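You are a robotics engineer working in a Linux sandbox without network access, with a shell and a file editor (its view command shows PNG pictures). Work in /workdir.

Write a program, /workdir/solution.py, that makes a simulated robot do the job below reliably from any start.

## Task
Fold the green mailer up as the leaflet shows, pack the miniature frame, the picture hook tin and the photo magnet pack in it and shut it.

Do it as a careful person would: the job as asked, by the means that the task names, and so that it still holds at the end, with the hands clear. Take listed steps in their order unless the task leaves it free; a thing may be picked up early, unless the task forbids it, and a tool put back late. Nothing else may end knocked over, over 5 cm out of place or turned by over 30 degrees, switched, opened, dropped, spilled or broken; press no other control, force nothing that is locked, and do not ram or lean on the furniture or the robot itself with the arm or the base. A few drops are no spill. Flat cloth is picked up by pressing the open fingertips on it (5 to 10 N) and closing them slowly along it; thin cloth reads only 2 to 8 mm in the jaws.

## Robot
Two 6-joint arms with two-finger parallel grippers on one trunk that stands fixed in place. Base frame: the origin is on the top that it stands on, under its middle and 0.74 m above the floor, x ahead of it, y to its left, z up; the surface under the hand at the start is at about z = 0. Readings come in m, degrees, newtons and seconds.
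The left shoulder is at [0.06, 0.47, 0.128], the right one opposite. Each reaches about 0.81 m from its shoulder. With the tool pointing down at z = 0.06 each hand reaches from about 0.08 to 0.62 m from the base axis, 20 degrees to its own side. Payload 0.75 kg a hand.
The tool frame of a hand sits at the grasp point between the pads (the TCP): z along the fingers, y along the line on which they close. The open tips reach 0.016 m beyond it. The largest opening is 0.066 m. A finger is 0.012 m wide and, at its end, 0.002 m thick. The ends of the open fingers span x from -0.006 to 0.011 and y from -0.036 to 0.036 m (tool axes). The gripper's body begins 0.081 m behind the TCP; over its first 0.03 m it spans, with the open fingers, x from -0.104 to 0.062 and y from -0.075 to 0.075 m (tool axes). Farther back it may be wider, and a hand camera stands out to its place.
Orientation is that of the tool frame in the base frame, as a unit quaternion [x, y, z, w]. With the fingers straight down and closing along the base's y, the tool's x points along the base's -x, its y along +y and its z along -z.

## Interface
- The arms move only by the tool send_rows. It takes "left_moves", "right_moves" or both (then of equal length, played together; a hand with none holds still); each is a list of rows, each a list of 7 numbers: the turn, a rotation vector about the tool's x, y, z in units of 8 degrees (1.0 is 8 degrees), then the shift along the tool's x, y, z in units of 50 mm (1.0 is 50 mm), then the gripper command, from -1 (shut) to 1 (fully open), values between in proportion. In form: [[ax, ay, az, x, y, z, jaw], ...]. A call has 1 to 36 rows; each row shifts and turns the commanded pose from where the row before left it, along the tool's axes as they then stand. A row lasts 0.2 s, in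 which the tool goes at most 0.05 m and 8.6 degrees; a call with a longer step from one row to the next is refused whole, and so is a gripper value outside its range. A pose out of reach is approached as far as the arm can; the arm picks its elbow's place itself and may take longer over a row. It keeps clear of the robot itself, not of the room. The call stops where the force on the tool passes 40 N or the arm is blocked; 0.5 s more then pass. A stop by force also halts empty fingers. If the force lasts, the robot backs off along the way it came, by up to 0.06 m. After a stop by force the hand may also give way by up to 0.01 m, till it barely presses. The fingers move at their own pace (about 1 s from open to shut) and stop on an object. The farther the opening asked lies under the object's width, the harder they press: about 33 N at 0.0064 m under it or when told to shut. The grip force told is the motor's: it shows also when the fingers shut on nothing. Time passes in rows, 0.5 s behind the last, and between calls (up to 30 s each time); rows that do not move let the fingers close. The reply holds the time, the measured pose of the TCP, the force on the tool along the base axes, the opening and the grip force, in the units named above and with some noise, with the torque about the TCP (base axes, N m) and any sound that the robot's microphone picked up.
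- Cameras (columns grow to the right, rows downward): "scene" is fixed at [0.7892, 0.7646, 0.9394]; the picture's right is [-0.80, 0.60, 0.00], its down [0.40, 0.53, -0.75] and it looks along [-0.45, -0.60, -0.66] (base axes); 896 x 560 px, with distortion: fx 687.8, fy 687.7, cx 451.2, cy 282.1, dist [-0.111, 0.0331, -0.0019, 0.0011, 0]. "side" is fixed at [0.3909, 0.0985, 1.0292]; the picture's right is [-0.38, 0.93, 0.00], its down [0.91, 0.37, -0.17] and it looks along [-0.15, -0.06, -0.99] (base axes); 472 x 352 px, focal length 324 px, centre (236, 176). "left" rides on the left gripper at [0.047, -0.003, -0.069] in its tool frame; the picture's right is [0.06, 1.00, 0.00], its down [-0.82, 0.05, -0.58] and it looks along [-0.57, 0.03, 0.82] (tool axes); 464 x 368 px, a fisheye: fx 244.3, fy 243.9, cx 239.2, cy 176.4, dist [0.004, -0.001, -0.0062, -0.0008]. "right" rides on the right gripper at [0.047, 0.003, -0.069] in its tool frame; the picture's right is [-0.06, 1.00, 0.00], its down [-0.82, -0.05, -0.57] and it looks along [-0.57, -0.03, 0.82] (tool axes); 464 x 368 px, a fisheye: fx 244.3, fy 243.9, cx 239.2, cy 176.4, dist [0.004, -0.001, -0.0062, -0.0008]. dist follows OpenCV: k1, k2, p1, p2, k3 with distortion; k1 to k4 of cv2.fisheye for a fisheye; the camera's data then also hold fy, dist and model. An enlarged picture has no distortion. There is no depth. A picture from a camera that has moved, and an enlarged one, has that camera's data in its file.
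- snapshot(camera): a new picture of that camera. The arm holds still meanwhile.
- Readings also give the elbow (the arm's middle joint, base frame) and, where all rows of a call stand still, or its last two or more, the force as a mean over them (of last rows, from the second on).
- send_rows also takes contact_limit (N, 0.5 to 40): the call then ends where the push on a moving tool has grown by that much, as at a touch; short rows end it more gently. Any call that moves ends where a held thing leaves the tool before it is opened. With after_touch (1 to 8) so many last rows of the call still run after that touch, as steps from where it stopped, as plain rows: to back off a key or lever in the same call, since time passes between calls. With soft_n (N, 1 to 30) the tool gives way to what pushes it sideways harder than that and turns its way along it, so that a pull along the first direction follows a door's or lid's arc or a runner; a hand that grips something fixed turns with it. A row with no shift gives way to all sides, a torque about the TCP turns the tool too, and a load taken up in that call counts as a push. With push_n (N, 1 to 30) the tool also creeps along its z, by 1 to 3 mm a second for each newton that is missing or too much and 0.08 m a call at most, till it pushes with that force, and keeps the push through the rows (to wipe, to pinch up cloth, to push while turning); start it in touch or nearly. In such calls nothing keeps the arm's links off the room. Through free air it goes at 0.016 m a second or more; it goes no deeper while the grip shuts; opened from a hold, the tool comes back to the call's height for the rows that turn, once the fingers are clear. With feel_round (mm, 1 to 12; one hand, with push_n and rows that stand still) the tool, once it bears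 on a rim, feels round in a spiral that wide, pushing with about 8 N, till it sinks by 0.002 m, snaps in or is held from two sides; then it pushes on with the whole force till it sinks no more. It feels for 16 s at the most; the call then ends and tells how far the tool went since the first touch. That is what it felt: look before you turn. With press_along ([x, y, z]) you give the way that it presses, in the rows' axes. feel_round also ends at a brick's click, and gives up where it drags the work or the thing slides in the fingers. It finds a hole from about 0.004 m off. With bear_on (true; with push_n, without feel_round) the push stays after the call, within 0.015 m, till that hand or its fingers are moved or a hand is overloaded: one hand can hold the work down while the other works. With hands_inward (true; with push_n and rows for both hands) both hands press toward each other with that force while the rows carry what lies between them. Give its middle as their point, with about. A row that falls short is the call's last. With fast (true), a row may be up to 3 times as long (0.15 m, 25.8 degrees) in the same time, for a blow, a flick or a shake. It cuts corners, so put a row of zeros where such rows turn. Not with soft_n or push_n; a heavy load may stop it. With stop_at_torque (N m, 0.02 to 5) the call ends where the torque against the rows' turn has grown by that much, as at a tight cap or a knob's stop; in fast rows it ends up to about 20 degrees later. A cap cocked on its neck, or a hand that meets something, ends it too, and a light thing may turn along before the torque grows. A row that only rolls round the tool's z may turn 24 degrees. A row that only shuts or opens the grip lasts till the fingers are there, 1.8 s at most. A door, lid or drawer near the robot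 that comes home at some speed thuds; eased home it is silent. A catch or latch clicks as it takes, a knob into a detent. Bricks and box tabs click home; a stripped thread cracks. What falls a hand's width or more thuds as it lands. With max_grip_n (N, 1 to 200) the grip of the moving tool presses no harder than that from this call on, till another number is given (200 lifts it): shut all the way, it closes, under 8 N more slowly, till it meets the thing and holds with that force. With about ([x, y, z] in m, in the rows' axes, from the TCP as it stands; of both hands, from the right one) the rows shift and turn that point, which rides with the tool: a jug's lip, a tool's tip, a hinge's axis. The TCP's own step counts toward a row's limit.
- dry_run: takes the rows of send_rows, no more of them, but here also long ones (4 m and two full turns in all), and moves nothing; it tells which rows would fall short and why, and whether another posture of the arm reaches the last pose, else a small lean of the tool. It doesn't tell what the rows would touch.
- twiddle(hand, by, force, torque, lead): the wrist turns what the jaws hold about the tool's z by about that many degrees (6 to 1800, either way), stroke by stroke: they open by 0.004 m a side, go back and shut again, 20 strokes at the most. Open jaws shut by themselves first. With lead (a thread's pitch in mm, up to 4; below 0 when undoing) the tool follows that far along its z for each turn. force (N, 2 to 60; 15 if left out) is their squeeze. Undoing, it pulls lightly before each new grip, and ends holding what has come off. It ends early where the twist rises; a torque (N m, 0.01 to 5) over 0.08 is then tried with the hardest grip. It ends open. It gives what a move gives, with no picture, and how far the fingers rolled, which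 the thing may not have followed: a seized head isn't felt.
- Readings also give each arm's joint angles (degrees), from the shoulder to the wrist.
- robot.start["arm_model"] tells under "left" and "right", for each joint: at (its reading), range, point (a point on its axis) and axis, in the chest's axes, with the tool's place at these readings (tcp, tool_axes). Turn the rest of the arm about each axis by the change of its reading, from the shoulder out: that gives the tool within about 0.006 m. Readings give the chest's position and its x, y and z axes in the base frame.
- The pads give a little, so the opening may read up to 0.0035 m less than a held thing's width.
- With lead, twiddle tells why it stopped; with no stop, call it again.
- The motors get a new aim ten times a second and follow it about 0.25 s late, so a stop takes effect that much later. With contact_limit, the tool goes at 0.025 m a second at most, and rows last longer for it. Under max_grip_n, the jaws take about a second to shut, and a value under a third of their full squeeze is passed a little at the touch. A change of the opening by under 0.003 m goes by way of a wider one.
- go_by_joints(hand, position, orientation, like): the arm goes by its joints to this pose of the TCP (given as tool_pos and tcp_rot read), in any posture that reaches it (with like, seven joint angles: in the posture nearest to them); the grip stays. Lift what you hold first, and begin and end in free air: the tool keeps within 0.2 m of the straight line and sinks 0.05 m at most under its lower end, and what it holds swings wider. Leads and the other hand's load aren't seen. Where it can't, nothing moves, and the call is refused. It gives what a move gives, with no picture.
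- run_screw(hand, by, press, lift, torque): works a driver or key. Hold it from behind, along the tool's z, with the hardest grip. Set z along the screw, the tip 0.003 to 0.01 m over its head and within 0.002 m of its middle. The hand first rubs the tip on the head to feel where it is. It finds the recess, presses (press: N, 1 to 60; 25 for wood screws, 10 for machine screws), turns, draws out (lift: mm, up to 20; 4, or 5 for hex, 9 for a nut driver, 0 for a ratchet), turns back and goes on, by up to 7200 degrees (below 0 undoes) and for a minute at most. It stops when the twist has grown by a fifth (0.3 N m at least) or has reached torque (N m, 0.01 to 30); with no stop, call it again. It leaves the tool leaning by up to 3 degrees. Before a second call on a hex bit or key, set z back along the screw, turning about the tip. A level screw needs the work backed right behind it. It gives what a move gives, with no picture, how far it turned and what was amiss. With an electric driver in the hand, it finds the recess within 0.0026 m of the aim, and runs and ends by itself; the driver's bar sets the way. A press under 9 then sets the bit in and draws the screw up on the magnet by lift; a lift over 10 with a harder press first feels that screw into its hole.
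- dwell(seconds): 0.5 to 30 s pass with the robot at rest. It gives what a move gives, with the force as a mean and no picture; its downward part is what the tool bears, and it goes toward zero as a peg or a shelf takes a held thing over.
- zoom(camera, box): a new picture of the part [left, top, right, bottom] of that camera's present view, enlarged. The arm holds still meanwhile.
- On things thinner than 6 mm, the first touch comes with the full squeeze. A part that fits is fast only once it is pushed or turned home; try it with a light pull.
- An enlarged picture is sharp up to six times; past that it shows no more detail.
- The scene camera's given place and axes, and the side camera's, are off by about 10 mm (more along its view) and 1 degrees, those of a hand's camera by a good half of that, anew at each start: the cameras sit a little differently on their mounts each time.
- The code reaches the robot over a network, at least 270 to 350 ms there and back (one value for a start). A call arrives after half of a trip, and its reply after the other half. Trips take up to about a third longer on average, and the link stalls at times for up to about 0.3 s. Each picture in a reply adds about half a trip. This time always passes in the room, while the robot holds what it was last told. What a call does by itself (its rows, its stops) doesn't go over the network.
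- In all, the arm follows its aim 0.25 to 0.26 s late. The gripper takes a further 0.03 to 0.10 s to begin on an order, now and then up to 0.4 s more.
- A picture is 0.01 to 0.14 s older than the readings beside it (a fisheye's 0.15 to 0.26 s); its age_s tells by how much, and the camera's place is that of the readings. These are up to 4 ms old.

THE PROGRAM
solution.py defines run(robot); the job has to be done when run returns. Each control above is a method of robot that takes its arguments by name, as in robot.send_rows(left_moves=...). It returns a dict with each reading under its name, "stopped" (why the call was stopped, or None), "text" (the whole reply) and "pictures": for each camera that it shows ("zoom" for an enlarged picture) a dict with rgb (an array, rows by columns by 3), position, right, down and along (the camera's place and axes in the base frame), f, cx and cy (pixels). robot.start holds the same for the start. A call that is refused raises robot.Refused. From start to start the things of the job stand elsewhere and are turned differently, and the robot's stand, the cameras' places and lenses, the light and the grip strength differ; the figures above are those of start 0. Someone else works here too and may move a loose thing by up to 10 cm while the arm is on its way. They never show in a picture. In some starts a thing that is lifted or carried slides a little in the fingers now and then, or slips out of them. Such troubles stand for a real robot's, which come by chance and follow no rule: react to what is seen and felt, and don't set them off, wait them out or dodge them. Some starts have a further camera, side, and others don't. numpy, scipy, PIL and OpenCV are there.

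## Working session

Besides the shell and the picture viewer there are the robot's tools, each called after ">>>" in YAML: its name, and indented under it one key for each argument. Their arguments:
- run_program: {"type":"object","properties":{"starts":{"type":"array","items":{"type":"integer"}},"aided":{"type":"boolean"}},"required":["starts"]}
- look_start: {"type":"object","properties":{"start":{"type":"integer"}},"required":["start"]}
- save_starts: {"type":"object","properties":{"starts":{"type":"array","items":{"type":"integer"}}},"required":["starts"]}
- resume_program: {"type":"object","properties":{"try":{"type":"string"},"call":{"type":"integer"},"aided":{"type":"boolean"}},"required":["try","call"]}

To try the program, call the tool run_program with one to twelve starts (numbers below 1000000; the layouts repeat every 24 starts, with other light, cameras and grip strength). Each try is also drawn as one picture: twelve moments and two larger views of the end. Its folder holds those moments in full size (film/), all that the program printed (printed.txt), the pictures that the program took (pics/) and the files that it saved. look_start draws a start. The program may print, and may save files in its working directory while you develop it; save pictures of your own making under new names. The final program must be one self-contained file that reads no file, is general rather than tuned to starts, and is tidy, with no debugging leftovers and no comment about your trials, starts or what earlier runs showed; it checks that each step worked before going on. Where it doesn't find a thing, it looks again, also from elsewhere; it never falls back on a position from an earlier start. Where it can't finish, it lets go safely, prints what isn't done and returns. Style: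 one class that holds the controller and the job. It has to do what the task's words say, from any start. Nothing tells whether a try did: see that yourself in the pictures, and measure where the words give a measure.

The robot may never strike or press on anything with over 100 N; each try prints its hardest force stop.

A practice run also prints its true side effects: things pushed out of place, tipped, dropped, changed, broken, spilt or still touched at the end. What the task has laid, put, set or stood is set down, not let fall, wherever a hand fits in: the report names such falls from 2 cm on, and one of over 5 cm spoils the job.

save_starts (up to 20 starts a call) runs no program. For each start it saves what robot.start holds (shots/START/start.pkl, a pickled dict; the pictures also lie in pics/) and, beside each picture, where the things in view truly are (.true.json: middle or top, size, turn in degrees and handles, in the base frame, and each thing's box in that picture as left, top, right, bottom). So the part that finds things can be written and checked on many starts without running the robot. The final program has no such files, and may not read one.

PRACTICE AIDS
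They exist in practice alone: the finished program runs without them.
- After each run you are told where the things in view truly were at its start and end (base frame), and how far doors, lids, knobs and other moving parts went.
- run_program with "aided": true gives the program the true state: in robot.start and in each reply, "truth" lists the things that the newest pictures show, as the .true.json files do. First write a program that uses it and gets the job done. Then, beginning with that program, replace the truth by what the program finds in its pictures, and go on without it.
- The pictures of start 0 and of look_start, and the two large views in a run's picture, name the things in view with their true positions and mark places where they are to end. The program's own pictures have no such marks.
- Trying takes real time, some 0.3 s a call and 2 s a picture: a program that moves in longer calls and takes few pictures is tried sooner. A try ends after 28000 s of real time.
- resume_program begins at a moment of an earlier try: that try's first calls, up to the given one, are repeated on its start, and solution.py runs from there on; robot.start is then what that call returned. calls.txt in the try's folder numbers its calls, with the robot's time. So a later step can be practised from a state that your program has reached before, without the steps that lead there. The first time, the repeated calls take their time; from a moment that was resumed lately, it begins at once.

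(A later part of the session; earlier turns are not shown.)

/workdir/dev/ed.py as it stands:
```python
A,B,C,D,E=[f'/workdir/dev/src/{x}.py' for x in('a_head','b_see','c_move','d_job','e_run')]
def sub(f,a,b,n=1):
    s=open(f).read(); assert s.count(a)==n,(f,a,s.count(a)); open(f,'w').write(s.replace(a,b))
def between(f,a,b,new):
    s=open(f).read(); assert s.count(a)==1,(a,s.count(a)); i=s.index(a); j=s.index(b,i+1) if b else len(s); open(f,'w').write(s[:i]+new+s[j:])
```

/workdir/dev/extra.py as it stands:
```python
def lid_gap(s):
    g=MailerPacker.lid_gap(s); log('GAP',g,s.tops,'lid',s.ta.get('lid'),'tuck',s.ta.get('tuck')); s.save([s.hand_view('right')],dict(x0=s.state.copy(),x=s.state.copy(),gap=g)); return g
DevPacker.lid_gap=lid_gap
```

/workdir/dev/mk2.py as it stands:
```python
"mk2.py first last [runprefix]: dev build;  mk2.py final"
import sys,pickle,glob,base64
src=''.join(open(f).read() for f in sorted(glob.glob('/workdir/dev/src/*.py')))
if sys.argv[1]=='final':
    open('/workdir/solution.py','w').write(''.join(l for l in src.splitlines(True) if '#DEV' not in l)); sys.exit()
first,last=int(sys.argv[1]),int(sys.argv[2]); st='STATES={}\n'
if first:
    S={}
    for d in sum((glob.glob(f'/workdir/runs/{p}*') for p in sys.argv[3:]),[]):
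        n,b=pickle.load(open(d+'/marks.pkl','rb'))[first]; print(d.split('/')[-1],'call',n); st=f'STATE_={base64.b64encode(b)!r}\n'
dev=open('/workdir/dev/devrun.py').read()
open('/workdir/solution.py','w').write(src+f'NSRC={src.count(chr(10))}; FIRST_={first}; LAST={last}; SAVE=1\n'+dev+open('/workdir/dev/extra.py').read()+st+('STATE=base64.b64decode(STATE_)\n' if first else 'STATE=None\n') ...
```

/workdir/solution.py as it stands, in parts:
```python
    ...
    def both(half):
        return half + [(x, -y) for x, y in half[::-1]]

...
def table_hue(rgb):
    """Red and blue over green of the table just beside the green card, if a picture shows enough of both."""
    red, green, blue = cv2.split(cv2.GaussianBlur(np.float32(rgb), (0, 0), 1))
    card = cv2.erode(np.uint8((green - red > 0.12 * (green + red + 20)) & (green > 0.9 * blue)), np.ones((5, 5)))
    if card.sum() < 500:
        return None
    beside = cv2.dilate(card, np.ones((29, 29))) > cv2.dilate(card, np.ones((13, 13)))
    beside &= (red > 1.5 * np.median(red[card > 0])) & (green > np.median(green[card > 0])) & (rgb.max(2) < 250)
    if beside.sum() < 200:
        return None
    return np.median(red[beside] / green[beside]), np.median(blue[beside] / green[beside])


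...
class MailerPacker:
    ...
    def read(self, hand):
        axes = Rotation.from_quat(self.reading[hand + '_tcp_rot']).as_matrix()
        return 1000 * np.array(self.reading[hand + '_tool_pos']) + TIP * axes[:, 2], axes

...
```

View /tmp/m.png

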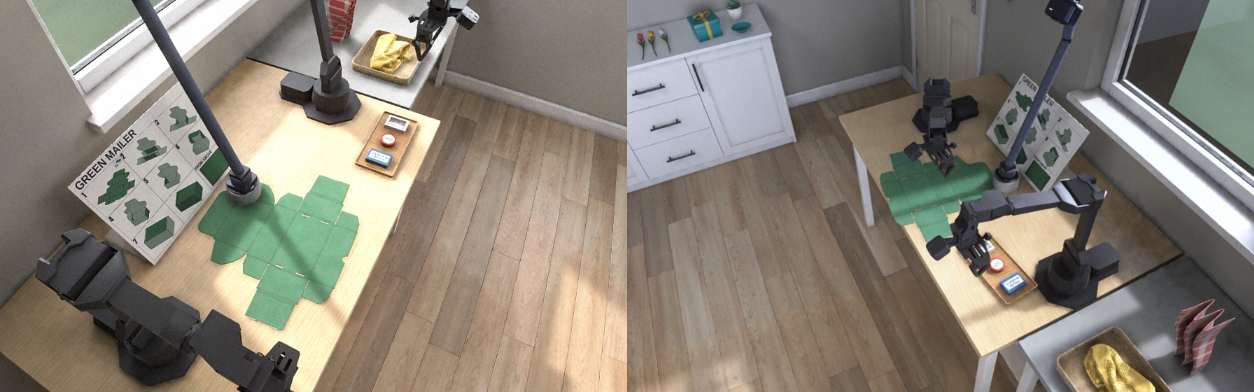

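```bash
cd /workdir; python3 - <<'E'
exec(open('/workdir/dev/ed.py').read())
sub(A,'''    """Red and blue over green of the table just beside the green card, if a picture shows enough of both."""
''','''    """Red and blue over green just beside the largest green patch, if a picture shows enough of both."""
''')
sub(A,'''    card = cv2.erode(np.uint8((green - red > 0.12 * (green + red + 20)) & (green > 0.9 * blue)), np.ones((5, 5)))
    if card.sum() < 500:
''','''    card = cv2.erode(np.uint8((green - red > 0.12 * (green + red + 20)) & (green > 0.9 * blue)), np.ones((5, 5)))
    patches = cv2.connectedComponents(card)[1]
    card &= patches == np.bincount(patches.ravel(), card.ravel()).argmax()
    if card.sum() < 500:
''')
E
python3 dev/mk2.py final; awk 'length>120' solution.py; python3 -m py_compile solution.py
cat > /tmp/t2.py <<'E'
import glob,sys,numpy as np,cv2,os
from multiprocessing import Pool
sys.path.insert(0,'/workdir')
import solution as S
def f(d):
    fs=[d+'/pics/000_scene.png']+sorted(glob.glob(d+'/pics/0*_zoom.png'))[:2]
    o=d[5:]+' '+str([None if (h:=S.table_hue(cv2.imread(f)[...,::-1].copy())) is None else [round(float(v),2) for v in h] for f in fs])
    for cam in ('left','right'):
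        T=[S.table_hue(cv2.imread(x)[...,::-1].copy()) for x in sorted(glob.glob(d+f'/pics/0[0-8]*_{cam}.png')) if '/000_' not in x][:9]
        T=np.array([t for t in T if t])
        o+=f' | {cam[0]} {len(T)} '+(' '.join(f'{v:.2f}' for v in np.median(T,0)) if len(T) else '')
    return o
print('\n'.join(Pool(6).map(f,[d for d in sorted(glob.glob('runs/079_*')+glob.glob('runs/08[01]_*')) if os.path.isdir(d)])))
print(S.table_hue(np.zeros((368,464,3),np.uint8)))
E
python3 /tmp/t2.py
```

```text
079_start26 [[1.15, 0.76], [1.15, 0.76], [1.15, 0.76]] | l 9 1.03 0.82 | r 9 0.99 0.90
079_start27 [[1.17, 0.81], [1.16, 0.81], [1.16, 0.81]] | l 9 1.16 0.80 | r 9 1.14 0.82
079_start29 [[1.16, 0.8], [1.16, 0.8], [1.16, 0.8]] | l 9 1.15 0.80 | r 8 1.19 0.80
079_start31 [[1.15, 0.78], [1.15, 0.77], [1.15, 0.77]] | l 8 1.18 0.79 | r 9 1.12 0.83
079_start33 [[1.1, 0.83], [1.11, 0.83], [1.11, 0.83]] | l 9 1.13 0.85 | r 9 1.14 0.84
079_start38 [[1.18, 0.75], [1.18, 0.75], [1.18, 0.75]] | l 9 1.13 0.80 | r 9 1.15 0.80
079_start41 [[1.19, 0.77], [1.2, 0.76], [1.2, 0.76]] | l 9 1.18 0.78 | r 9 1.19 0.76
079_start42 [[1.18, 0.77], [1.18, 0.77], [1.18, 0.77]] | l 9 1.13 0.80 | r 9 1.02 0.86
079_start43 [[1.15, 0.83], [1.15, 0.83], [1.15, 0.83]] | l 9 1.08 0.85 | r 9 1.14 0.84
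079_start45 [[1.11, 0.79], [1.11, 0.79], [1.11, 0.79]] | l 9 1.06 0.83 | r 9 1.16 0.79
079_start46 [[1.11, 0.82], [1.11, 0.82], [1.11, 0.82]] | l 9 1.16 0.78 | r 9 1.10 0.83
079_start47 [[1.13, 0.82], [1.13, 0.82], [1.13, 0.82]] | l 9 1.13 0.83 | r 9 1.12 0.82
080_start24 [[1.14, 0.83], [1.13, 0.83], [1.13, 0.83]] | l 9 1.14 0.81 | r 9 1.11 0.83
080_start25 [[1.06, 0.83], [1.12, 0.79], [1.12, 0.79]] | l 9 1.02 0.84 | r 8 1.05 0.86
080_start28 [[1.17, 0.77], [1.17, 0.76], [1.17, 0.76]] | l 9 1.17 0.77 | r 9 1.22 0.79
080_start30 [[1.14, 0.83], [1.15, 0.83], [1.15, 0.83]] | l 9 1.11 0.84 | r 9 1.08 0.91
080_start32 [[1.23, 0.76], [1.23, 0.76], [1.23, 0.76]] | l 9 1.18 0.77 | r 9 1.19 0.75
080_start34 [[1.19, 0.77], [1.19, 0.78], [1.19, 0.78]] | l 9 1.18 0.80 | r 9 1.19 0.80
080_start35 [[1.12, 0.87], [1.12, 0.86], [1.12, 0.87]] | l 9 1.10 0.81 | r 9 1.11 0.83
080_start36 [[1.12, 0.78], [1.12, 0.78], [1.12, 0.78]] | l 9 1.19 0.75 | r 9 1.13 0.80
080_start37 [[1.16, 0.8], [1.15, 0.82], [1.15, 0.82]] | l 9 1.17 0.77 | r 9 1.15 0.80
080_start39 [[1.16, 0.84], [1.16, 0.83], [1.16, 0.83]] | l 9 1.13 0.85 | r 9 1.13 0.85
080_start40 [[1.1, 0.81], [1.13, 0.8], [1.13, 0.8]] | l 9 1.10 0.83 | r 9 1.11 0.82
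080_start45 [[1.11, 0.79], [1.11, 0.79], [1.11, 0.79]] | l 9 1.06 0.84 | r 9 1.16 0.79
081_start1010 [[1.15, 0.75], [1.14, 0.76], [1.14, 0.76]] | l 9 1.13 0.78 | r 9 1.11 0.83
081_start1011 [[1.12, 0.85], [1.12, 0.86], [1.12, 0.86]] | l 9 1.15 0.83 | r 9 1.13 0.86
081_start1013 [[1.08, 0.88], [1.09, 0.87], [1.09, 0.87]] | l 9 1.06 0.87 | r 9 1.12 0.85
081_start1015 [[1.15, 0.81], [1.15, 0.81], [1.15, 0.81]] | l 9 1.12 0.82 | r 9 1.09 0.84
081_start1017 [[1.16, 0.78], [1.16, 0.78], [1.16, 0.78]] | l 9 1.18 0.75 | r 9 1.19 0.76
081_start1022 [[1.12, 0.79], [1.13, 0.78], [1.13, 0.78]] | l 9 1.09 0.82 | r 9 1.11 0.83
081_start1025 [[1.1, 0.8], [1.1, 0.81], [1.1, 0.8]] | l 9 1.13 0.78 | r 8 1.12 0.79
081_start1026 [[1.19, 0.8], [1.19, 0.82], [1.19, 0.81]] | l 9 1.14 0.82 | r 9 1.19 0.80
081_start1028 [[1.14, 0.81], [1.15, 0.81], [1.15, 0.81]] | l 9 1.11 0.83 | r 9 1.13 0.88
081_start1029 [[1.14, 0.81], [1.14, 0.81], [1.14, 0.81]] | l 9 1.18 0.77 | r 9 1.14 0.78
081_start1030 [[1.17, 0.82], [1.17, 0.82], [1.17, 0.82]] | l 9 1.15 0.84 | r 9 1.14 0.84
081_start1031 [[1.16, 0.82], [1.16, 0.82], [1.16, 0.82]] | l 9 1.15 0.81 | r 9 0.95 0.95
None
```

```bash
cd /workdir; cp solution.py dev/final_082.py
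```

```text
(no output)
```

>>> run_program:
  starts: [1031,1008,1009,1012,1014,1016,1018,1019,1020,1021,1023,1024]

```text
start 1031: the program ran to its end; ended at 1286 s after 696 calls; force stops 0; side effects: none; picture: runs/082_start1031/film.png
truly, at the start (base frame, m): green mailer middle [0.199, -0.087, 0.002], turned 65.0 degrees; miniature frame middle [0.236, 0.468, 0.013], turned 167.0 degrees; green mailer inside top [0.195, -0.086, 0.003], turned 65.0 degrees; picture hook tin middle [0.217, 0.385, 0.013], turned 167.0 degrees; photo magnet pack middle [0.199, 0.302, 0.013], turned 167.0 degrees; gift tray middle [0.217, 0.385, 0.006], turned 167.0 degrees; green mailer left front ear middle [0.233, -0.23, 0.002], turned to -0.0 degrees (shut 90.0, open 0.0); green mailer right inner wall middle [0.284, 0.1, 0.002], turned to 0.0 degrees (shut 90.0, open 0.0); green mailer left inner wall middle [0.113, -0.275, 0.002], turned to 0.0 degrees (shut 90.0, open 0.0); green mailer left wall top middle [0.129, -0.24, 0.002], turned to 0.0 degrees (shut 90.0, open 0.0); green mailer front wall middle [0.282, -0.125, 0.002], turned to 0.0 degrees (shut 90.0, open 0.0); green mailer right wall top middle [0.268, 0.065, 0.002], turned to 0.0 degrees (shut 90.0, open 0.0); green mailer left outer wall middle [0.145, -0.205, 0.002], turned to -0.0 degrees (shut 90.0, open 0.0); green mailer right outer wall middle [0.252, 0.03, 0.002], turned to -0.0 degrees (shut 90.0, open 0.0); green mailer right back ear middle [0.164, 0.055, 0.002], turned to 0.0 degrees (shut 90.0, open 0.0)
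truly, at the end (base frame, m): green mailer middle [0.318, 0.015, 0.002], turned 98.0 degrees; miniature frame middle [0.31, 0.013, 0.011], turned -173.0 degrees; green mailer inside top [0.314, 0.014, 0.003], turned 98.0 degrees; picture hook tin middle [0.309, 0.013, 0.027], turned -157.0 degrees; photo magnet pack middle [0.306, 0.016, 0.043], turned -173.0 degrees; gift tray middle [0.217, 0.385, 0.006], turned 167.0 degrees; green mailer right wall top middle [0.304, 0.104, 0.073], turned to 84.7 degrees (shut 90.0, open 0.0); green mailer right outer wall middle [0.304, 0.107, 0.037], turned to 89.6 degrees (shut 90.0, open 0.0); green mailer right front ear middle [0.338, 0.109, 0.037], turned to 89.5 degrees (shut 90.0, open 0.0); green mailer right inner wall middle [0.305, 0.1, 0.038], turned to 94.7 degrees (shut 90.0, open 0.0); green mailer right back ear middle [0.274, 0.099, 0.035], turned to 89.5 degrees (shut 90.0, open 0.0); green mailer right lid wing middle [0.304, 0.095, 0.044], turned to 91.4 degrees (shut 90.0, open 0.0); green mailer left wall top middle [0.331, -0.075, 0.073], turned to 81.9 degrees (shut 90.0, open 0.0); green mailer left back ear middle [0.3, -0.079, 0.035], turned to 89.5 degrees (shut 90.0, open 0.0); green mailer left outer wall middle [0.331, -0.078, 0.037], turned to 89.7 degrees (shut 90.0, open 0.0); green mailer left inner wall middle [0.33, -0.071, 0.039], turned to 97.4 degrees (shut 90.0, open 0.0)
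truly, parts that move: green mailer left front ear turns from 90 (shut) to 0 (open) degrees: -0 at the start, -27.9 to 172 on the way, 89.5 at the end; green mailer right inner wall turns from 90 (shut) to 0 (open) degrees: 0 at the start, 0 to 109.1 on the way, 94.7 at the end; green mailer left inner wall turns from 90 (shut) to 0 (open) degrees: 0 at the start, 0 to 110.4 on the way, 97.4 at the end; green mailer left wall top turns from 90 (shut) to 0 (open) degrees: 0 at the start, -0.4 to 99.1 on the way, 81.9 at the end; green mailer front wall turns from 90 (shut) to 0 (open) degrees: 0 at the start, 0 to 148.8 on the way, 85.7 at the end; green mailer right wall top turns from 90 (shut) to 0 (open) degrees: 0 at the start, 0 to 98.8 on the way, 84.7 at the end; green mailer left outer wall turns from 90 (shut) to 0 (open) degrees: -0 at the start, -0.7 to 90.4 on the way, 89.7 at the end; green mailer right outer wall turns from 90 (shut) to 0 (open) degrees: -0 at the start, -0 to 90.4 on the way, 89.6 at the end
The mailer is folded up, packed and shut.

start 1008: the program ran to its end; ended at 997 s after 610 calls; force stops 1, the hardest at 40 N; side effects: none; picture: runs/082_start1008/film.png
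truly, at the start (base frame, m): green mailer middle [0.234, -0.135, 0.002], turned 114.0 degrees; miniature frame middle [0.125, 0.318, 0.013], turned -114.0 degrees; green mailer inside top [0.231, -0.136, 0.003], turned 114.0 degrees; picture hook tin middle [0.203, 0.284, 0.013], turned -114.0 degrees; photo magnet pack middle [0.28, 0.25, 0.013], turned -114.0 degrees; green mailer right front ear middle [0.269, 0.008, 0.002], turned to -0.0 degrees (shut 90.0, open 0.0); green mailer front wall middle [0.318, -0.097, 0.002], turned to 0.0 degrees (shut 90.0, open 0.0); green mailer right outer wall middle [0.181, -0.017, 0.002], turned to -0.0 degrees (shut 90.0, open 0.0); green mailer right wall top middle [0.165, 0.018, 0.002], turned to 0.0 degrees (shut 90.0, open 0.0); green mailer right inner wall middle [0.149, 0.053, 0.002], turned to 0.0 degrees (shut 90.0, open 0.0); green mailer right back ear middle [0.104, -0.067, 0.002], turned to 0.0 degrees (shut 90.0, open 0.0); green mailer left front ear middle [0.365, -0.202, 0.002], turned to -0.0 degrees (shut 90.0, open 0.0); green mailer back wall middle [0.151, -0.173, 0.002], turned to -0.0 degrees (shut 90.0, open 0.0); gift tray middle [0.203, 0.284, 0.006], turned -114.0 degrees; green mailer left outer wall middle [0.288, -0.252, 0.002], turned to -0.0 degrees (shut 90.0, open 0.0); green mailer right lid wing middle [0.024, -0.111, 0.002], turned to 0.0 degrees (shut 90.0, open 0.0)
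truly, at the end (base frame, m): green mailer middle [0.278, 0.015, 0.002], turned 91.0 degrees; miniature frame middle [0.272, 0.014, 0.011], turned 2.0 degrees; picture hook tin middle [0.272, 0.014, 0.027], turned -62.0 degrees; photo magnet pack middle [0.269, 0.013, 0.043], turned -179.0 degrees; gift tray middle [0.203, 0.284, 0.006], turned -114.0 degrees; green mailer right wall top middle [0.276, 0.105, 0.073], turned to 83.1 degrees (shut 90.0, open 0.0); green mailer right outer wall middle [0.276, 0.108, 0.037], turned to 89.7 degrees (shut 90.0, open 0.0); green mailer right back ear middle [0.245, 0.104, 0.035], turned to 89.5 degrees (shut 90.0, open 0.0); green mailer right front ear middle [0.308, 0.105, 0.036], turned to 89.5 degrees (shut 90.0, open 0.0); green mailer right inner wall middle [0.276, 0.101, 0.038], turned to 96.3 degrees (shut 90.0, open 0.0); green mailer right lid wing middle [0.274, 0.096, 0.044], turned to 91.3 degrees (shut 90.0, open 0.0); green mailer left wall top middle [0.279, -0.075, 0.073], turned to 82.8 degrees (shut 90.0, open 0.0); green mailer left outer wall middle [0.279, -0.079, 0.037], turned to 89.7 degrees (shut 90.0, open 0.0); green mailer left back ear middle [0.249, -0.076, 0.035], turned to 89.5 degrees (shut 90.0, open 0.0); green mailer left inner wall middle [0.279, -0.072, 0.038], turned to 96.5 degrees (shut 90.0, open 0.0); green mailer left front ear middle [0.311, -0.075, 0.036], turned to 89.5 degrees (shut 90.0, open 0.0)
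truly, parts that move: green mailer right front ear turns from 90 (shut) to 0 (open) degrees: -0 at the start, -26 to 172 on the way, 89.5 at the end; green mailer front wall turns from 90 (shut) to 0 (open) degrees: 0 at the start, 0 to 147.8 on the way, 89.2 at the end; green mailer right outer wall turns from 90 (shut) to 0 (open) degrees: -0 at the start, -0 to 90.4 on the way, 89.7 at the end; green mailer right wall top turns from 90 (shut) to 0 (open) degrees: 0 at the start, 0 to 98 on the way, 83.1 at the end; green mailer right inner wall turns from 90 (shut) to 0 (open) degrees: 0 at the start, -1.6 to 109.2 on the way, 96.3 at the end; green mailer right back ear turns from 90 (shut) to 0 (open) degrees: 0 at the start, -59.9 to 172 on the way, 89.5 at the end; green mailer left front ear turns from 90 (shut) to 0 (open) degrees: -0 at the start, -26 to 172 on the way, 89.5 at the end; green mailer back wall turns from 90 (shut) to 0 (open) degrees: -0 at the start, -0 to 157.9 on the way, 91.1 at the end
The mailer is folded up, packed and shut.

start 1009: the program ran to its end; ended at 963 s after 537 calls; force stops 1, the hardest at 40 N; side effects: none; picture: runs/082_start1009/film.png
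truly, at the start (base frame, m): green mailer middle [0.278, -0.039, 0.002], turned 104.0 degrees; miniature frame middle [0.025, 0.316, 0.013], turned -87.0 degrees; green mailer inside top [0.274, -0.04, 0.003], turned 104.0 degrees; picture hook tin middle [0.11, 0.32, 0.013], turned -87.0 degrees; photo magnet pack middle [0.195, 0.323, 0.013], turned -87.0 degrees; green mailer left inner wall middle [0.327, -0.239, 0.002], turned to 0.0 degrees (shut 90.0, open 0.0); gift tray middle [0.11, 0.32, 0.006], turned -87.0 degrees; green mailer left wall top middle [0.318, -0.202, 0.002], turned to 0.0 degrees (shut 90.0, open 0.0); green mailer right inner wall middle [0.229, 0.161, 0.002], turned to 0.0 degrees (shut 90.0, open 0.0); green mailer right wall top middle [0.238, 0.124, 0.002], turned to 0.0 degrees (shut 90.0, open 0.0); green mailer left outer wall middle [0.309, -0.164, 0.002], turned to -0.0 degrees (shut 90.0, open 0.0); green mailer right front ear middle [0.338, 0.094, 0.002], turned to -0.0 degrees (shut 90.0, open 0.0); green mailer left front ear middle [0.393, -0.129, 0.002], turned to -0.0 degrees (shut 90.0, open 0.0); green mailer right outer wall middle [0.247, 0.086, 0.002], turned to -0.0 degrees (shut 90.0, open 0.0); green mailer left back ear middle [0.217, -0.173, 0.002], turned to 0.0 degrees (shut 90.0, open 0.0); green mailer left lid wing middle [0.127, -0.188, 0.002], turned to 0.0 degrees (shut 90.0, open 0.0)
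truly, at the end (base frame, m): green mailer middle [0.276, 0.024, 0.002], turned 89.0 degrees; miniature frame middle [0.269, 0.025, 0.011], turned -1.0 degrees; green mailer inside top [0.272, 0.024, 0.003], turned 89.0 degrees; picture hook tin middle [0.271, 0.023, 0.027], turned -19.0 degrees; photo magnet pack middle [0.271, 0.021, 0.043], turned -3.0 degrees; gift tray middle [0.11, 0.32, 0.006], turned -87.0 degrees; green mailer right wall top middle [0.277, 0.114, 0.073], turned to 84.0 degrees (shut 90.0, open 0.0); green mailer right outer wall middle [0.277, 0.117, 0.037], turned to 89.6 degrees (shut 90.0, open 0.0); green mailer right back ear middle [0.247, 0.114, 0.035], turned to 89.5 degrees (shut 90.0, open 0.0); green mailer right inner wall middle [0.277, 0.11, 0.038], turned to 95.4 degrees (shut 90.0, open 0.0); green mailer right front ear middle [0.313, 0.113, 0.038], turned to 89.8 degrees (shut 90.0, open 0.0); green mailer right lid wing middle [0.275, 0.105, 0.044], turned to 91.6 degrees (shut 90.0, open 0.0); green mailer left wall top middle [0.274, -0.067, 0.073], turned to 81.5 degrees (shut 90.0, open 0.0); green mailer left outer wall middle [0.274, -0.07, 0.037], turned to 89.7 degrees (shut 90.0, open 0.0); green mailer left front ear middle [0.309, -0.067, 0.038], turned to 89.5 degrees (shut 90.0, open 0.0); green mailer left back ear middle [0.243, -0.066, 0.035], turned to 89.5 degrees (shut 90.0, open 0.0)
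truly, parts that move: green mailer left inner wall turns from 90 (shut) to 0 (open) degrees: 0 at the start, 0 to 109.2 on the way, 97.9 at the end; green mailer left wall top turns from 90 (shut) to 0 (open) degrees: 0 at the start, -0.5 to 98 on the way, 81.5 at the end; green mailer right inner wall turns from 90 (shut) to 0 (open) degrees: 0 at the start, -0.1 to 109.2 on the way, 95.4 at the end; green mailer right wall top turns from 90 (shut) to 0 (open) degrees: 0 at the start, -0.1 to 97.6 on the way, 84 at the end; green mailer left outer wall turns from 90 (shut) to 0 (open) degrees: -0 at the start, -0.6 to 90.4 on the way, 89.7 at the end; green mailer right front ear turns from 90 (shut) to 0 (open) degrees: -0 at the start, -25.3 to 172 on the way, 89.8 at the end; green mailer left front ear turns from 90 (shut) to 0 (open) degrees: -0 at the start, -25.3 to 172 on the way, 89.5 at the end; green mailer right outer wall turns from 90 (shut) to 0 (open) degrees: -0 at the start, -0 to 90.4 on the way, 89.6 at the end
The mailer is folded up, packed and shut.

start 1012: the program ran to its end; ended at 1038 s after 609 calls; force stops 0; side effects: none; picture: runs/082_start1012/film.png
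truly, at the start (base frame, m): green mailer middle [0.32, -0.036, 0.002], turned 77.0 degrees; miniature frame middle [0.004, 0.314, 0.013], turned -93.0 degrees; green mailer inside top [0.316, -0.035, 0.003], turned 77.0 degrees; picture hook tin middle [0.089, 0.31, 0.013], turned -93.0 degrees; photo magnet pack middle [0.174, 0.306, 0.013], turned -93.0 degrees; green mailer back wall middle [0.23, -0.015, 0.002], turned to -0.0 degrees (shut 90.0, open 0.0); green mailer right back ear middle [0.257, 0.097, 0.002], turned to 0.0 degrees (shut 90.0, open 0.0); green mailer right outer wall middle [0.348, 0.09, 0.002], turned to -0.0 degrees (shut 90.0, open 0.0); green mailer front wall middle [0.409, -0.056, 0.002], turned to 0.0 degrees (shut 90.0, open 0.0); green mailer right wall top middle [0.357, 0.128, 0.002], turned to 0.0 degrees (shut 90.0, open 0.0); green mailer lid middle [0.142, 0.005, 0.002], turned to -0.0 degrees (shut 90.0, open 0.0); green mailer right front ear middle [0.434, 0.057, 0.002], turned to -0.0 degrees (shut 90.0, open 0.0); green mailer left back ear middle [0.206, -0.128, 0.002], turned to 0.0 degrees (shut 90.0, open 0.0); green mailer left outer wall middle [0.291, -0.161, 0.002], turned to -0.0 degrees (shut 90.0, open 0.0); green mailer right lid wing middle [0.166, 0.11, 0.002], turned to 0.0 degrees (shut 90.0, open 0.0); green mailer right inner wall middle [0.366, 0.165, 0.002], turned to 0.0 degrees (shut 90.0, open 0.0)
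truly, at the end (base frame, m): green mailer middle [0.273, 0.015, 0.002], turned 90.0 degrees; miniature frame middle [0.266, 0.012, 0.011], turned -1.0 degrees; green mailer inside top [0.269, 0.015, 0.003], turned 90.0 degrees; picture hook tin middle [0.264, 0.014, 0.027], turned 7.0 degrees; photo magnet pack middle [0.265, 0.013, 0.043], turned -3.0 degrees; gift tray middle [0.089, 0.31, 0.006], turned -93.0 degrees; green mailer right wall top middle [0.273, 0.105, 0.073], turned to 83.8 degrees (shut 90.0, open 0.0); green mailer right outer wall middle [0.273, 0.108, 0.037], turned to 89.6 degrees (shut 90.0, open 0.0); green mailer right front ear middle [0.308, 0.104, 0.038], turned to 89.8 degrees (shut 90.0, open 0.0); green mailer right back ear middle [0.242, 0.105, 0.035], turned to 89.5 degrees (shut 90.0, open 0.0); green mailer right inner wall middle [0.273, 0.101, 0.038], turned to 95.6 degrees (shut 90.0, open 0.0); green mailer right lid wing middle [0.271, 0.096, 0.044], turned to 91.2 degrees (shut 90.0, open 0.0); green mailer left wall top middle [0.273, -0.076, 0.073], turned to 83.0 degrees (shut 90.0, open 0.0); green mailer left outer wall middle [0.273, -0.079, 0.037], turned to 89.6 degrees (shut 90.0, open 0.0); green mailer left front ear middle [0.308, -0.076, 0.038], turned to 89.5 degrees (shut 90.0, open 0.0); green mailer left back ear middle [0.242, -0.076, 0.035], turned to 89.5 degrees (shut 90.0, open 0.0)
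truly, parts that move: green mailer back wall turns from 90 (shut) to 0 (open) degrees: -0 at the start, -0 to 157.9 on the way, 91.1 at the end; green mailer right back ear turns from 90 (shut) to 0 (open) degrees: 0 at the start, -59.2 to 172 on the way, 89.5 at the end; green mailer right outer wall turns from 90 (shut) to 0 (open) degrees: -0 at the start, -0.1 to 90.4 on the way, 89.6 at the end; green mailer front wall turns from 90 (shut) to 0 (open) degrees: 0 at the start, 0 to 147.7 on the way, 83.3 at the end; green mailer right wall top turns from 90 (shut) to 0 (open) degrees: 0 at the start, -0.1 to 98 on the way, 83.8 at the end; green mailer lid turns from 90 (shut) to 0 (open) degrees: -0 at the start, -1.7 to 91.4 on the way, 91.3 at the end; green mailer right front ear turns from 90 (shut) to 0 (open) degrees: -0 at the start, -25.8 to 172 on the way, 89.8 at the end; green mailer left back ear turns from 90 (shut) to 0 (open) degrees: 0 at the start, -64.1 to 172 on the way, 89.5 at the end
The mailer is folded up, packed and shut.

start 1014: the program ran to its end; ended at 958 s after 544 calls; force stops 0; side effects: none; picture: runs/082_start1014/film.png
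truly, at the start (base frame, m): green mailer middle [0.29, -0.061, 0.002], turned 69.0 degrees; miniature frame middle [0.225, 0.256, 0.013], turned -23.0 degrees; green mailer inside top [0.286, -0.059, 0.003], turned 69.0 degrees; picture hook tin middle [0.258, 0.335, 0.013], turned -23.0 degrees; photo magnet pack middle [0.291, 0.413, 0.013], turned -23.0 degrees; green mailer right outer wall middle [0.336, 0.06, 0.002], turned to -0.0 degrees (shut 90.0, open 0.0); green mailer right back ear middle [0.246, 0.079, 0.002], turned to 0.0 degrees (shut 90.0, open 0.0); green mailer back wall middle [0.204, -0.028, 0.002], turned to -0.0 degrees (shut 90.0, open 0.0); green mailer right wall top middle [0.35, 0.096, 0.002], turned to 0.0 degrees (shut 90.0, open 0.0); green mailer right front ear middle [0.415, 0.015, 0.002], turned to -0.0 degrees (shut 90.0, open 0.0); green mailer front wall middle [0.375, -0.093, 0.002], turned to 0.0 degrees (shut 90.0, open 0.0); green mailer right inner wall middle [0.363, 0.132, 0.002], turned to 0.0 degrees (shut 90.0, open 0.0); gift tray middle [0.258, 0.335, 0.006], turned -23.0 degrees; green mailer right lid wing middle [0.158, 0.105, 0.002], turned to 0.0 degrees (shut 90.0, open 0.0); green mailer lid middle [0.119, 0.004, 0.002], turned to -0.0 degrees (shut 90.0, open 0.0); green mailer left back ear middle [0.164, -0.136, 0.002], turned to 0.0 degrees (shut 90.0, open 0.0)
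truly, at the end (base frame, m): green mailer middle [0.269, 0.015, 0.002], turned 91.0 degrees; miniature frame middle [0.258, 0.016, 0.011], turned 0.0 degrees; green mailer inside top [0.265, 0.015, 0.003], turned 91.0 degrees; picture hook tin middle [0.259, 0.015, 0.027], turned 12.0 degrees; photo magnet pack middle [0.261, 0.015, 0.043], turned 1.0 degrees; gift tray middle [0.258, 0.335, 0.006], turned -23.0 degrees; green mailer right wall top middle [0.267, 0.105, 0.073], turned to 84.4 degrees (shut 90.0, open 0.0); green mailer right outer wall middle [0.267, 0.109, 0.037], turned to 89.6 degrees (shut 90.0, open 0.0); green mailer right front ear middle [0.302, 0.106, 0.038], turned to 89.9 degrees (shut 90.0, open 0.0); green mailer right inner wall middle [0.267, 0.102, 0.038], turned to 95.0 degrees (shut 90.0, open 0.0); green mailer right back ear middle [0.236, 0.105, 0.035], turned to 89.5 degrees (shut 90.0, open 0.0); green mailer right lid wing middle [0.265, 0.096, 0.044], turned to 91.6 degrees (shut 90.0, open 0.0); green mailer left wall top middle [0.271, -0.075, 0.073], turned to 82.3 degrees (shut 90.0, open 0.0); green mailer left outer wall middle [0.271, -0.078, 0.037], turned to 89.7 degrees (shut 90.0, open 0.0); green mailer left back ear middle [0.24, -0.076, 0.035], turned to 89.5 degrees (shut 90.0, open 0.0); green mailer left front ear middle [0.306, -0.074, 0.038], turned to 89.8 degrees (shut 90.0, open 0.0)
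truly, parts that move: green mailer right outer wall turns from 90 (shut) to 0 (open) degrees: -0 at the start, -0 to 90.4 on the way, 89.6 at the end; green mailer right back ear turns from 90 (shut) to 0 (open) degrees: 0 at the start, -61.9 to 172 on the way, 89.5 at the end; green mailer back wall turns from 90 (shut) to 0 (open) degrees: -0 at the start, -0 to 158.7 on the way, 91.1 at the end; green mailer right wall top turns from 90 (shut) to 0 (open) degrees: 0 at the start, 0 to 97.9 on the way, 84.4 at the end; green mailer right front ear turns from 90 (shut) to 0 (open) degrees: -0 at the start, -26.2 to 172 on the way, 89.9 at the end; green mailer front wall turns from 90 (shut) to 0 (open) degrees: 0 at the start, 0 to 147.9 on the way, 83.2 at the end; green mailer right inner wall turns from 90 (shut) to 0 (open) degrees: 0 at the start, -0.1 to 108.5 on the way, 95 at the end; green mailer right lid wing turns from 90 (shut) to 0 (open) degrees: 0 at the start, -19.8 to 172 on the way, 91.6 at the end
The mailer is folded up, packed and shut.

start 1016: the program ran to its end; ended at 918 s after 546 calls; force stops 1, the hardest at 40 N; side effects: none; picture: runs/082_start1016/film.png
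truly, at the start (base frame, m): green mailer middle [0.185, -0.067, 0.002], turned 82.0 degrees; miniature frame middle [0.247, 0.312, 0.013], turned 92.0 degrees; green mailer inside top [0.181, -0.067, 0.003], turned 82.0 degrees; picture hook tin middle [0.162, 0.31, 0.013], turned 92.0 degrees; photo magnet pack middle [0.077, 0.308, 0.013], turned 92.0 degrees; green mailer right front ear middle [0.292, 0.034, 0.002], turned to -0.0 degrees (shut 90.0, open 0.0); green mailer front wall middle [0.276, -0.08, 0.002], turned to 0.0 degrees (shut 90.0, open 0.0); green mailer right outer wall middle [0.204, 0.06, 0.002], turned to -0.0 degrees (shut 90.0, open 0.0); green mailer right wall top middle [0.209, 0.099, 0.002], turned to 0.0 degrees (shut 90.0, open 0.0); green mailer right inner wall middle [0.215, 0.137, 0.002], turned to 0.0 degrees (shut 90.0, open 0.0); green mailer right back ear middle [0.112, 0.06, 0.002], turned to 0.0 degrees (shut 90.0, open 0.0); green mailer left front ear middle [0.259, -0.194, 0.002], turned to -0.0 degrees (shut 90.0, open 0.0); green mailer back wall middle [0.094, -0.054, 0.002], turned to -0.0 degrees (shut 90.0, open 0.0); green mailer left outer wall middle [0.167, -0.195, 0.002], turned to -0.0 degrees (shut 90.0, open 0.0); green mailer left wall top middle [0.161, -0.234, 0.002], turned to 0.0 degrees (shut 90.0, open 0.0); green mailer left back ear middle [0.079, -0.168, 0.002], turned to 0.0 degrees (shut 90.0, open 0.0)
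truly, at the end (base frame, m): green mailer middle [0.265, 0.009, 0.002], turned 91.0 degrees; miniature frame middle [0.255, 0.01, 0.011], turned -179.0 degrees; green mailer inside top [0.261, 0.009, 0.003], turned 91.0 degrees; picture hook tin middle [0.257, 0.007, 0.027], turned 149.0 degrees; photo magnet pack middle [0.256, 0.01, 0.043], turned -178.0 degrees; gift tray middle [0.162, 0.31, 0.006], turned 92.0 degrees; green mailer right wall top middle [0.264, 0.099, 0.073], turned to 83.9 degrees (shut 90.0, open 0.0); green mailer right outer wall middle [0.264, 0.102, 0.037], turned to 89.6 degrees (shut 90.0, open 0.0); green mailer right front ear middle [0.299, 0.099, 0.038], turned to 89.9 degrees (shut 90.0, open 0.0); green mailer left wall top middle [0.267, -0.081, 0.073], turned to 82.1 degrees (shut 90.0, open 0.0); green mailer right inner wall middle [0.264, 0.095, 0.038], turned to 95.5 degrees (shut 90.0, open 0.0); green mailer right back ear middle [0.233, 0.098, 0.035], turned to 89.5 degrees (shut 90.0, open 0.0); green mailer right lid wing middle [0.262, 0.09, 0.044], turned to 91.1 degrees (shut 90.0, open 0.0); green mailer left outer wall middle [0.267, -0.085, 0.037], turned to 89.7 degrees (shut 90.0, open 0.0); green mailer left back ear middle [0.236, -0.082, 0.035], turned to 89.5 degrees (shut 90.0, open 0.0); green mailer left front ear middle [0.303, -0.081, 0.038], turned to 89.7 degrees (shut 90.0, open 0.0)
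truly, parts that move: green mailer right front ear turns from 90 (shut) to 0 (open) degrees: -0 at the start, -28 to 172 on the way, 89.9 at the end; green mailer front wall turns from 90 (shut) to 0 (open) degrees: 0 at the start, 0 to 148.8 on the way, 83.1 at the end; green mailer right outer wall turns from 90 (shut) to 0 (open) degrees: -0 at the start, -0 to 90.4 on the way, 89.6 at the end; green mailer right wall top turns from 90 (shut) to 0 (open) degrees: 0 at the start, 0 to 98.5 on the way, 83.9 at the end; green mailer right inner wall turns from 90 (shut) to 0 (open) degrees: 0 at the start, 0 to 109.6 on the way, 95.5 at the end; green mailer right back ear turns from 90 (shut) to 0 (open) degrees: 0 at the start, -55.3 to 172 on the way, 89.5 at the end; green mailer left front ear turns from 90 (shut) to 0 (open) degrees: -0 at the start, -28 to 172 on the way, 89.7 at the end; green mailer back wall turns from 90 (shut) to 0 (open) degrees: -0 at the start, -0 to 156.5 on the way, 91.1 at the end
The mailer is folded up, packed and shut.

start 1018: the program ran to its end; ended at 919 s after 543 calls; force stops 0; side effects: none; picture: runs/082_start1018/film.png
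truly, at the start (base frame, m): green mailer middle [0.249, -0.027, 0.002], turned 60.0 degrees; miniature frame middle [0.193, 0.323, 0.013], turned 110.0 degrees; green mailer inside top [0.246, -0.025, 0.003], turned 60.0 degrees; picture hook tin middle [0.113, 0.295, 0.013], turned 110.0 degrees; photo magnet pack middle [0.033, 0.266, 0.013], turned 110.0 degrees; green mailer left front ear middle [0.271, -0.172, 0.002], turned to -0.0 degrees (shut 90.0, open 0.0); gift tray middle [0.113, 0.295, 0.006], turned 110.0 degrees; green mailer left inner wall middle [0.148, -0.206, 0.002], turned to 0.0 degrees (shut 90.0, open 0.0); green mailer left wall top middle [0.167, -0.173, 0.002], turned to 0.0 degrees (shut 90.0, open 0.0); green mailer right inner wall middle [0.351, 0.152, 0.002], turned to 0.0 degrees (shut 90.0, open 0.0); green mailer left outer wall middle [0.186, -0.139, 0.002], turned to -0.0 degrees (shut 90.0, open 0.0)
truly, at the end (base frame, m): green mailer middle [0.277, 0.015, 0.002], turned 91.0 degrees; miniature frame middle [0.27, 0.016, 0.011], turned -179.0 degrees; green mailer inside top [0.273, 0.015, 0.003], turned 91.0 degrees; picture hook tin middle [0.267, 0.015, 0.027], turned -175.0 degrees; photo magnet pack middle [0.268, 0.015, 0.043], turned -179.0 degrees; gift tray middle [0.113, 0.295, 0.006], turned 110.0 degrees; green mailer right wall top middle [0.274, 0.106, 0.073], turned to 83.5 degrees (shut 90.0, open 0.0); green mailer right outer wall middle [0.274, 0.109, 0.037], turned to 89.6 degrees (shut 90.0, open 0.0); green mailer right front ear middle [0.31, 0.106, 0.038], turned to 89.8 degrees (shut 90.0, open 0.0); green mailer right back ear middle [0.244, 0.105, 0.035], turned to 89.5 degrees (shut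 90.0, open 0.0); green mailer right inner wall middle [0.275, 0.102, 0.038], turned to 95.9 degrees (shut 90.0, open 0.0); green mailer right lid wing middle [0.273, 0.097, 0.044], turned to 91.4 degrees (shut 90.0, open 0.0); green mailer left wall top middle [0.279, -0.075, 0.073], turned to 83.8 degrees (shut 90.0, open 0.0); green mailer left outer wall middle [0.279, -0.078, 0.037], turned to 89.6 degrees (shut 90.0, open 0.0); green mailer left back ear middle [0.248, -0.075, 0.035], turned to 89.5 degrees (shut 90.0, open 0.0); green mailer left inner wall middle [0.279, -0.071, 0.038], turned to 95.6 degrees (shut 90.0, open 0.0)
truly, parts that move: green mailer left front ear turns from 90 (shut) to 0 (open) degrees: -0 at the start, -27.8 to 172 on the way, 89.8 at the end; green mailer left inner wall turns from 90 (shut) to 0 (open) degrees: 0 at the start, 0 to 109.6 on the way, 95.6 at the end; green mailer left wall top turns from 90 (shut) to 0 (open) degrees: 0 at the start, -0.5 to 98.6 on the way, 83.8 at the end; green mailer right inner wall turns from 90 (shut) to 0 (open) degrees: 0 at the start, 0 to 108.8 on the way, 95.9 at the end; green mailer left outer wall turns from 90 (shut) to 0 (open) degrees: -0 at the start, -0.8 to 90.4 on the way, 89.6 at the end; green mailer right lid wing turns from 90 (shut) to 0 (open) degrees: 0 at the start, -20.7 to 172 on the way, 91.4 at the end; green mailer right back ear turns from 90 (shut) to 0 (open) degrees: 0 at the start, -59.6 to 172 on the way, 89.5 at the end; green mailer right wall top turns from 90 (shut) to 0 (open) degrees: 0 at the start, 0 to 98.1 on the way, 83.5 at the end
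The mailer is folded up, packed and shut.

start 1019: the program ran to its end; ended at 954 s after 552 calls; force stops 0; side effects: none; picture: runs/082_start1019/film.png
truly, at the start (base frame, m): green mailer middle [0.241, -0.129, 0.002], turned 116.0 degrees; miniature frame middle [0.336, 0.328, 0.013], turned 103.0 degrees; green mailer inside top [0.237, -0.131, 0.003], turned 116.0 degrees; picture hook tin middle [0.253, 0.308, 0.013], turned 103.0 degrees; photo magnet pack middle [0.17, 0.289, 0.013], turned 103.0 degrees; green mailer right front ear middle [0.272, 0.014, 0.002], turned to -0.0 degrees (shut 90.0, open 0.0); gift tray middle [0.253, 0.308, 0.006], turned 103.0 degrees; green mailer front wall middle [0.323, -0.089, 0.002], turned to 0.0 degrees (shut 90.0, open 0.0); green mailer right outer wall middle [0.185, -0.013, 0.002], turned to -0.0 degrees (shut 90.0, open 0.0); green mailer right wall top middle [0.168, 0.022, 0.002], turned to 0.0 degrees (shut 90.0, open 0.0); green mailer right inner wall middle [0.151, 0.056, 0.002], turned to 0.0 degrees (shut 90.0, open 0.0); green mailer right back ear middle [0.109, -0.065, 0.002], turned to 0.0 degrees (shut 90.0, open 0.0); green mailer left front ear middle [0.373, -0.193, 0.002], turned to -0.0 degrees (shut 90.0, open 0.0); green mailer back wall middle [0.158, -0.169, 0.002], turned to -0.0 degrees (shut 90.0, open 0.0); green mailer left outer wall middle [0.297, -0.245, 0.002], turned to -0.0 degrees (shut 90.0, open 0.0); green mailer left wall top middle [0.314, -0.28, 0.002], turned to 0.0 degrees (shut 90.0, open 0.0)
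truly, at the end (base frame, m): green mailer middle [0.285, 0.015, 0.002], turned 93.0 degrees; miniature frame middle [0.276, 0.015, 0.011], turned -178.0 degrees; picture hook tin middle [0.276, 0.018, 0.027], turned 147.0 degrees; photo magnet pack middle [0.275, 0.015, 0.043], turned -166.0 degrees; gift tray middle [0.252, 0.308, 0.006], turned 103.0 degrees; green mailer right wall top middle [0.281, 0.105, 0.073], turned to 85.4 degrees (shut 90.0, open 0.0); green mailer right outer wall middle [0.281, 0.109, 0.037], turned to 89.6 degrees (shut 90.0, open 0.0); green mailer right front ear middle [0.313, 0.107, 0.036], turned to 89.5 degrees (shut 90.0, open 0.0); green mailer right inner wall middle [0.281, 0.101, 0.038], turned to 94.0 degrees (shut 90.0, open 0.0); green mailer right lid wing middle [0.28, 0.096, 0.044], turned to 91.5 degrees (shut 90.0, open 0.0); green mailer left wall top middle [0.289, -0.075, 0.073], turned to 81.8 degrees (shut 90.0, open 0.0); green mailer left outer wall middle [0.289, -0.078, 0.037], turned to 89.7 degrees (shut 90.0, open 0.0); green mailer left back ear middle [0.259, -0.076, 0.035], turned to 89.5 degrees (shut 90.0, open 0.0); green mailer left inner wall middle [0.289, -0.071, 0.039], turned to 97.6 degrees (shut 90.0, open 0.0); green mailer left lid wing middle [0.287, -0.066, 0.044], turned to 91.1 degrees (shut 90.0, open 0.0); green mailer left front ear middle [0.321, -0.073, 0.036], turned to 89.5 degrees (shut 90.0, open 0.0)
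truly, parts that move: green mailer right front ear turns from 90 (shut) to 0 (open) degrees: -0 at the start, -27.8 to 172 on the way, 89.5 at the end; green mailer front wall turns from 90 (shut) to 0 (open) degrees: 0 at the start, 0 to 148.7 on the way, 89.2 at the end; green mailer right outer wall turns from 90 (shut) to 0 (open) degrees: -0 at the start, -0 to 90.5 on the way, 89.6 at the end; green mailer right wall top turns from 90 (shut) to 0 (open) degrees: 0 at the start, 0 to 97.8 on the way, 85.4 at the end; green mailer right inner wall turns from 90 (shut) to 0 (open) degrees: 0 at the start, 0 to 109 on the way, 94 at the end; green mailer right back ear turns from 90 (shut) to 0 (open) degrees: 0 at the start, -56.4 to 172 on the way, 89.5 at the end; green mailer left front ear turns from 90 (shut) to 0 (open) degrees: -0 at the start, -27.8 to 172 on the way, 89.5 at the end; green mailer back wall turns from 90 (shut) to 0 (open) degrees: -0 at the start, -0 to 156.8 on the way, 91.1 at the end
The mailer is folded up, packed and shut.

start 1020: the program ran to its end; ended at 897 s after 520 calls; force stops 0; side effects: none; picture: runs/082_start1020/film.png
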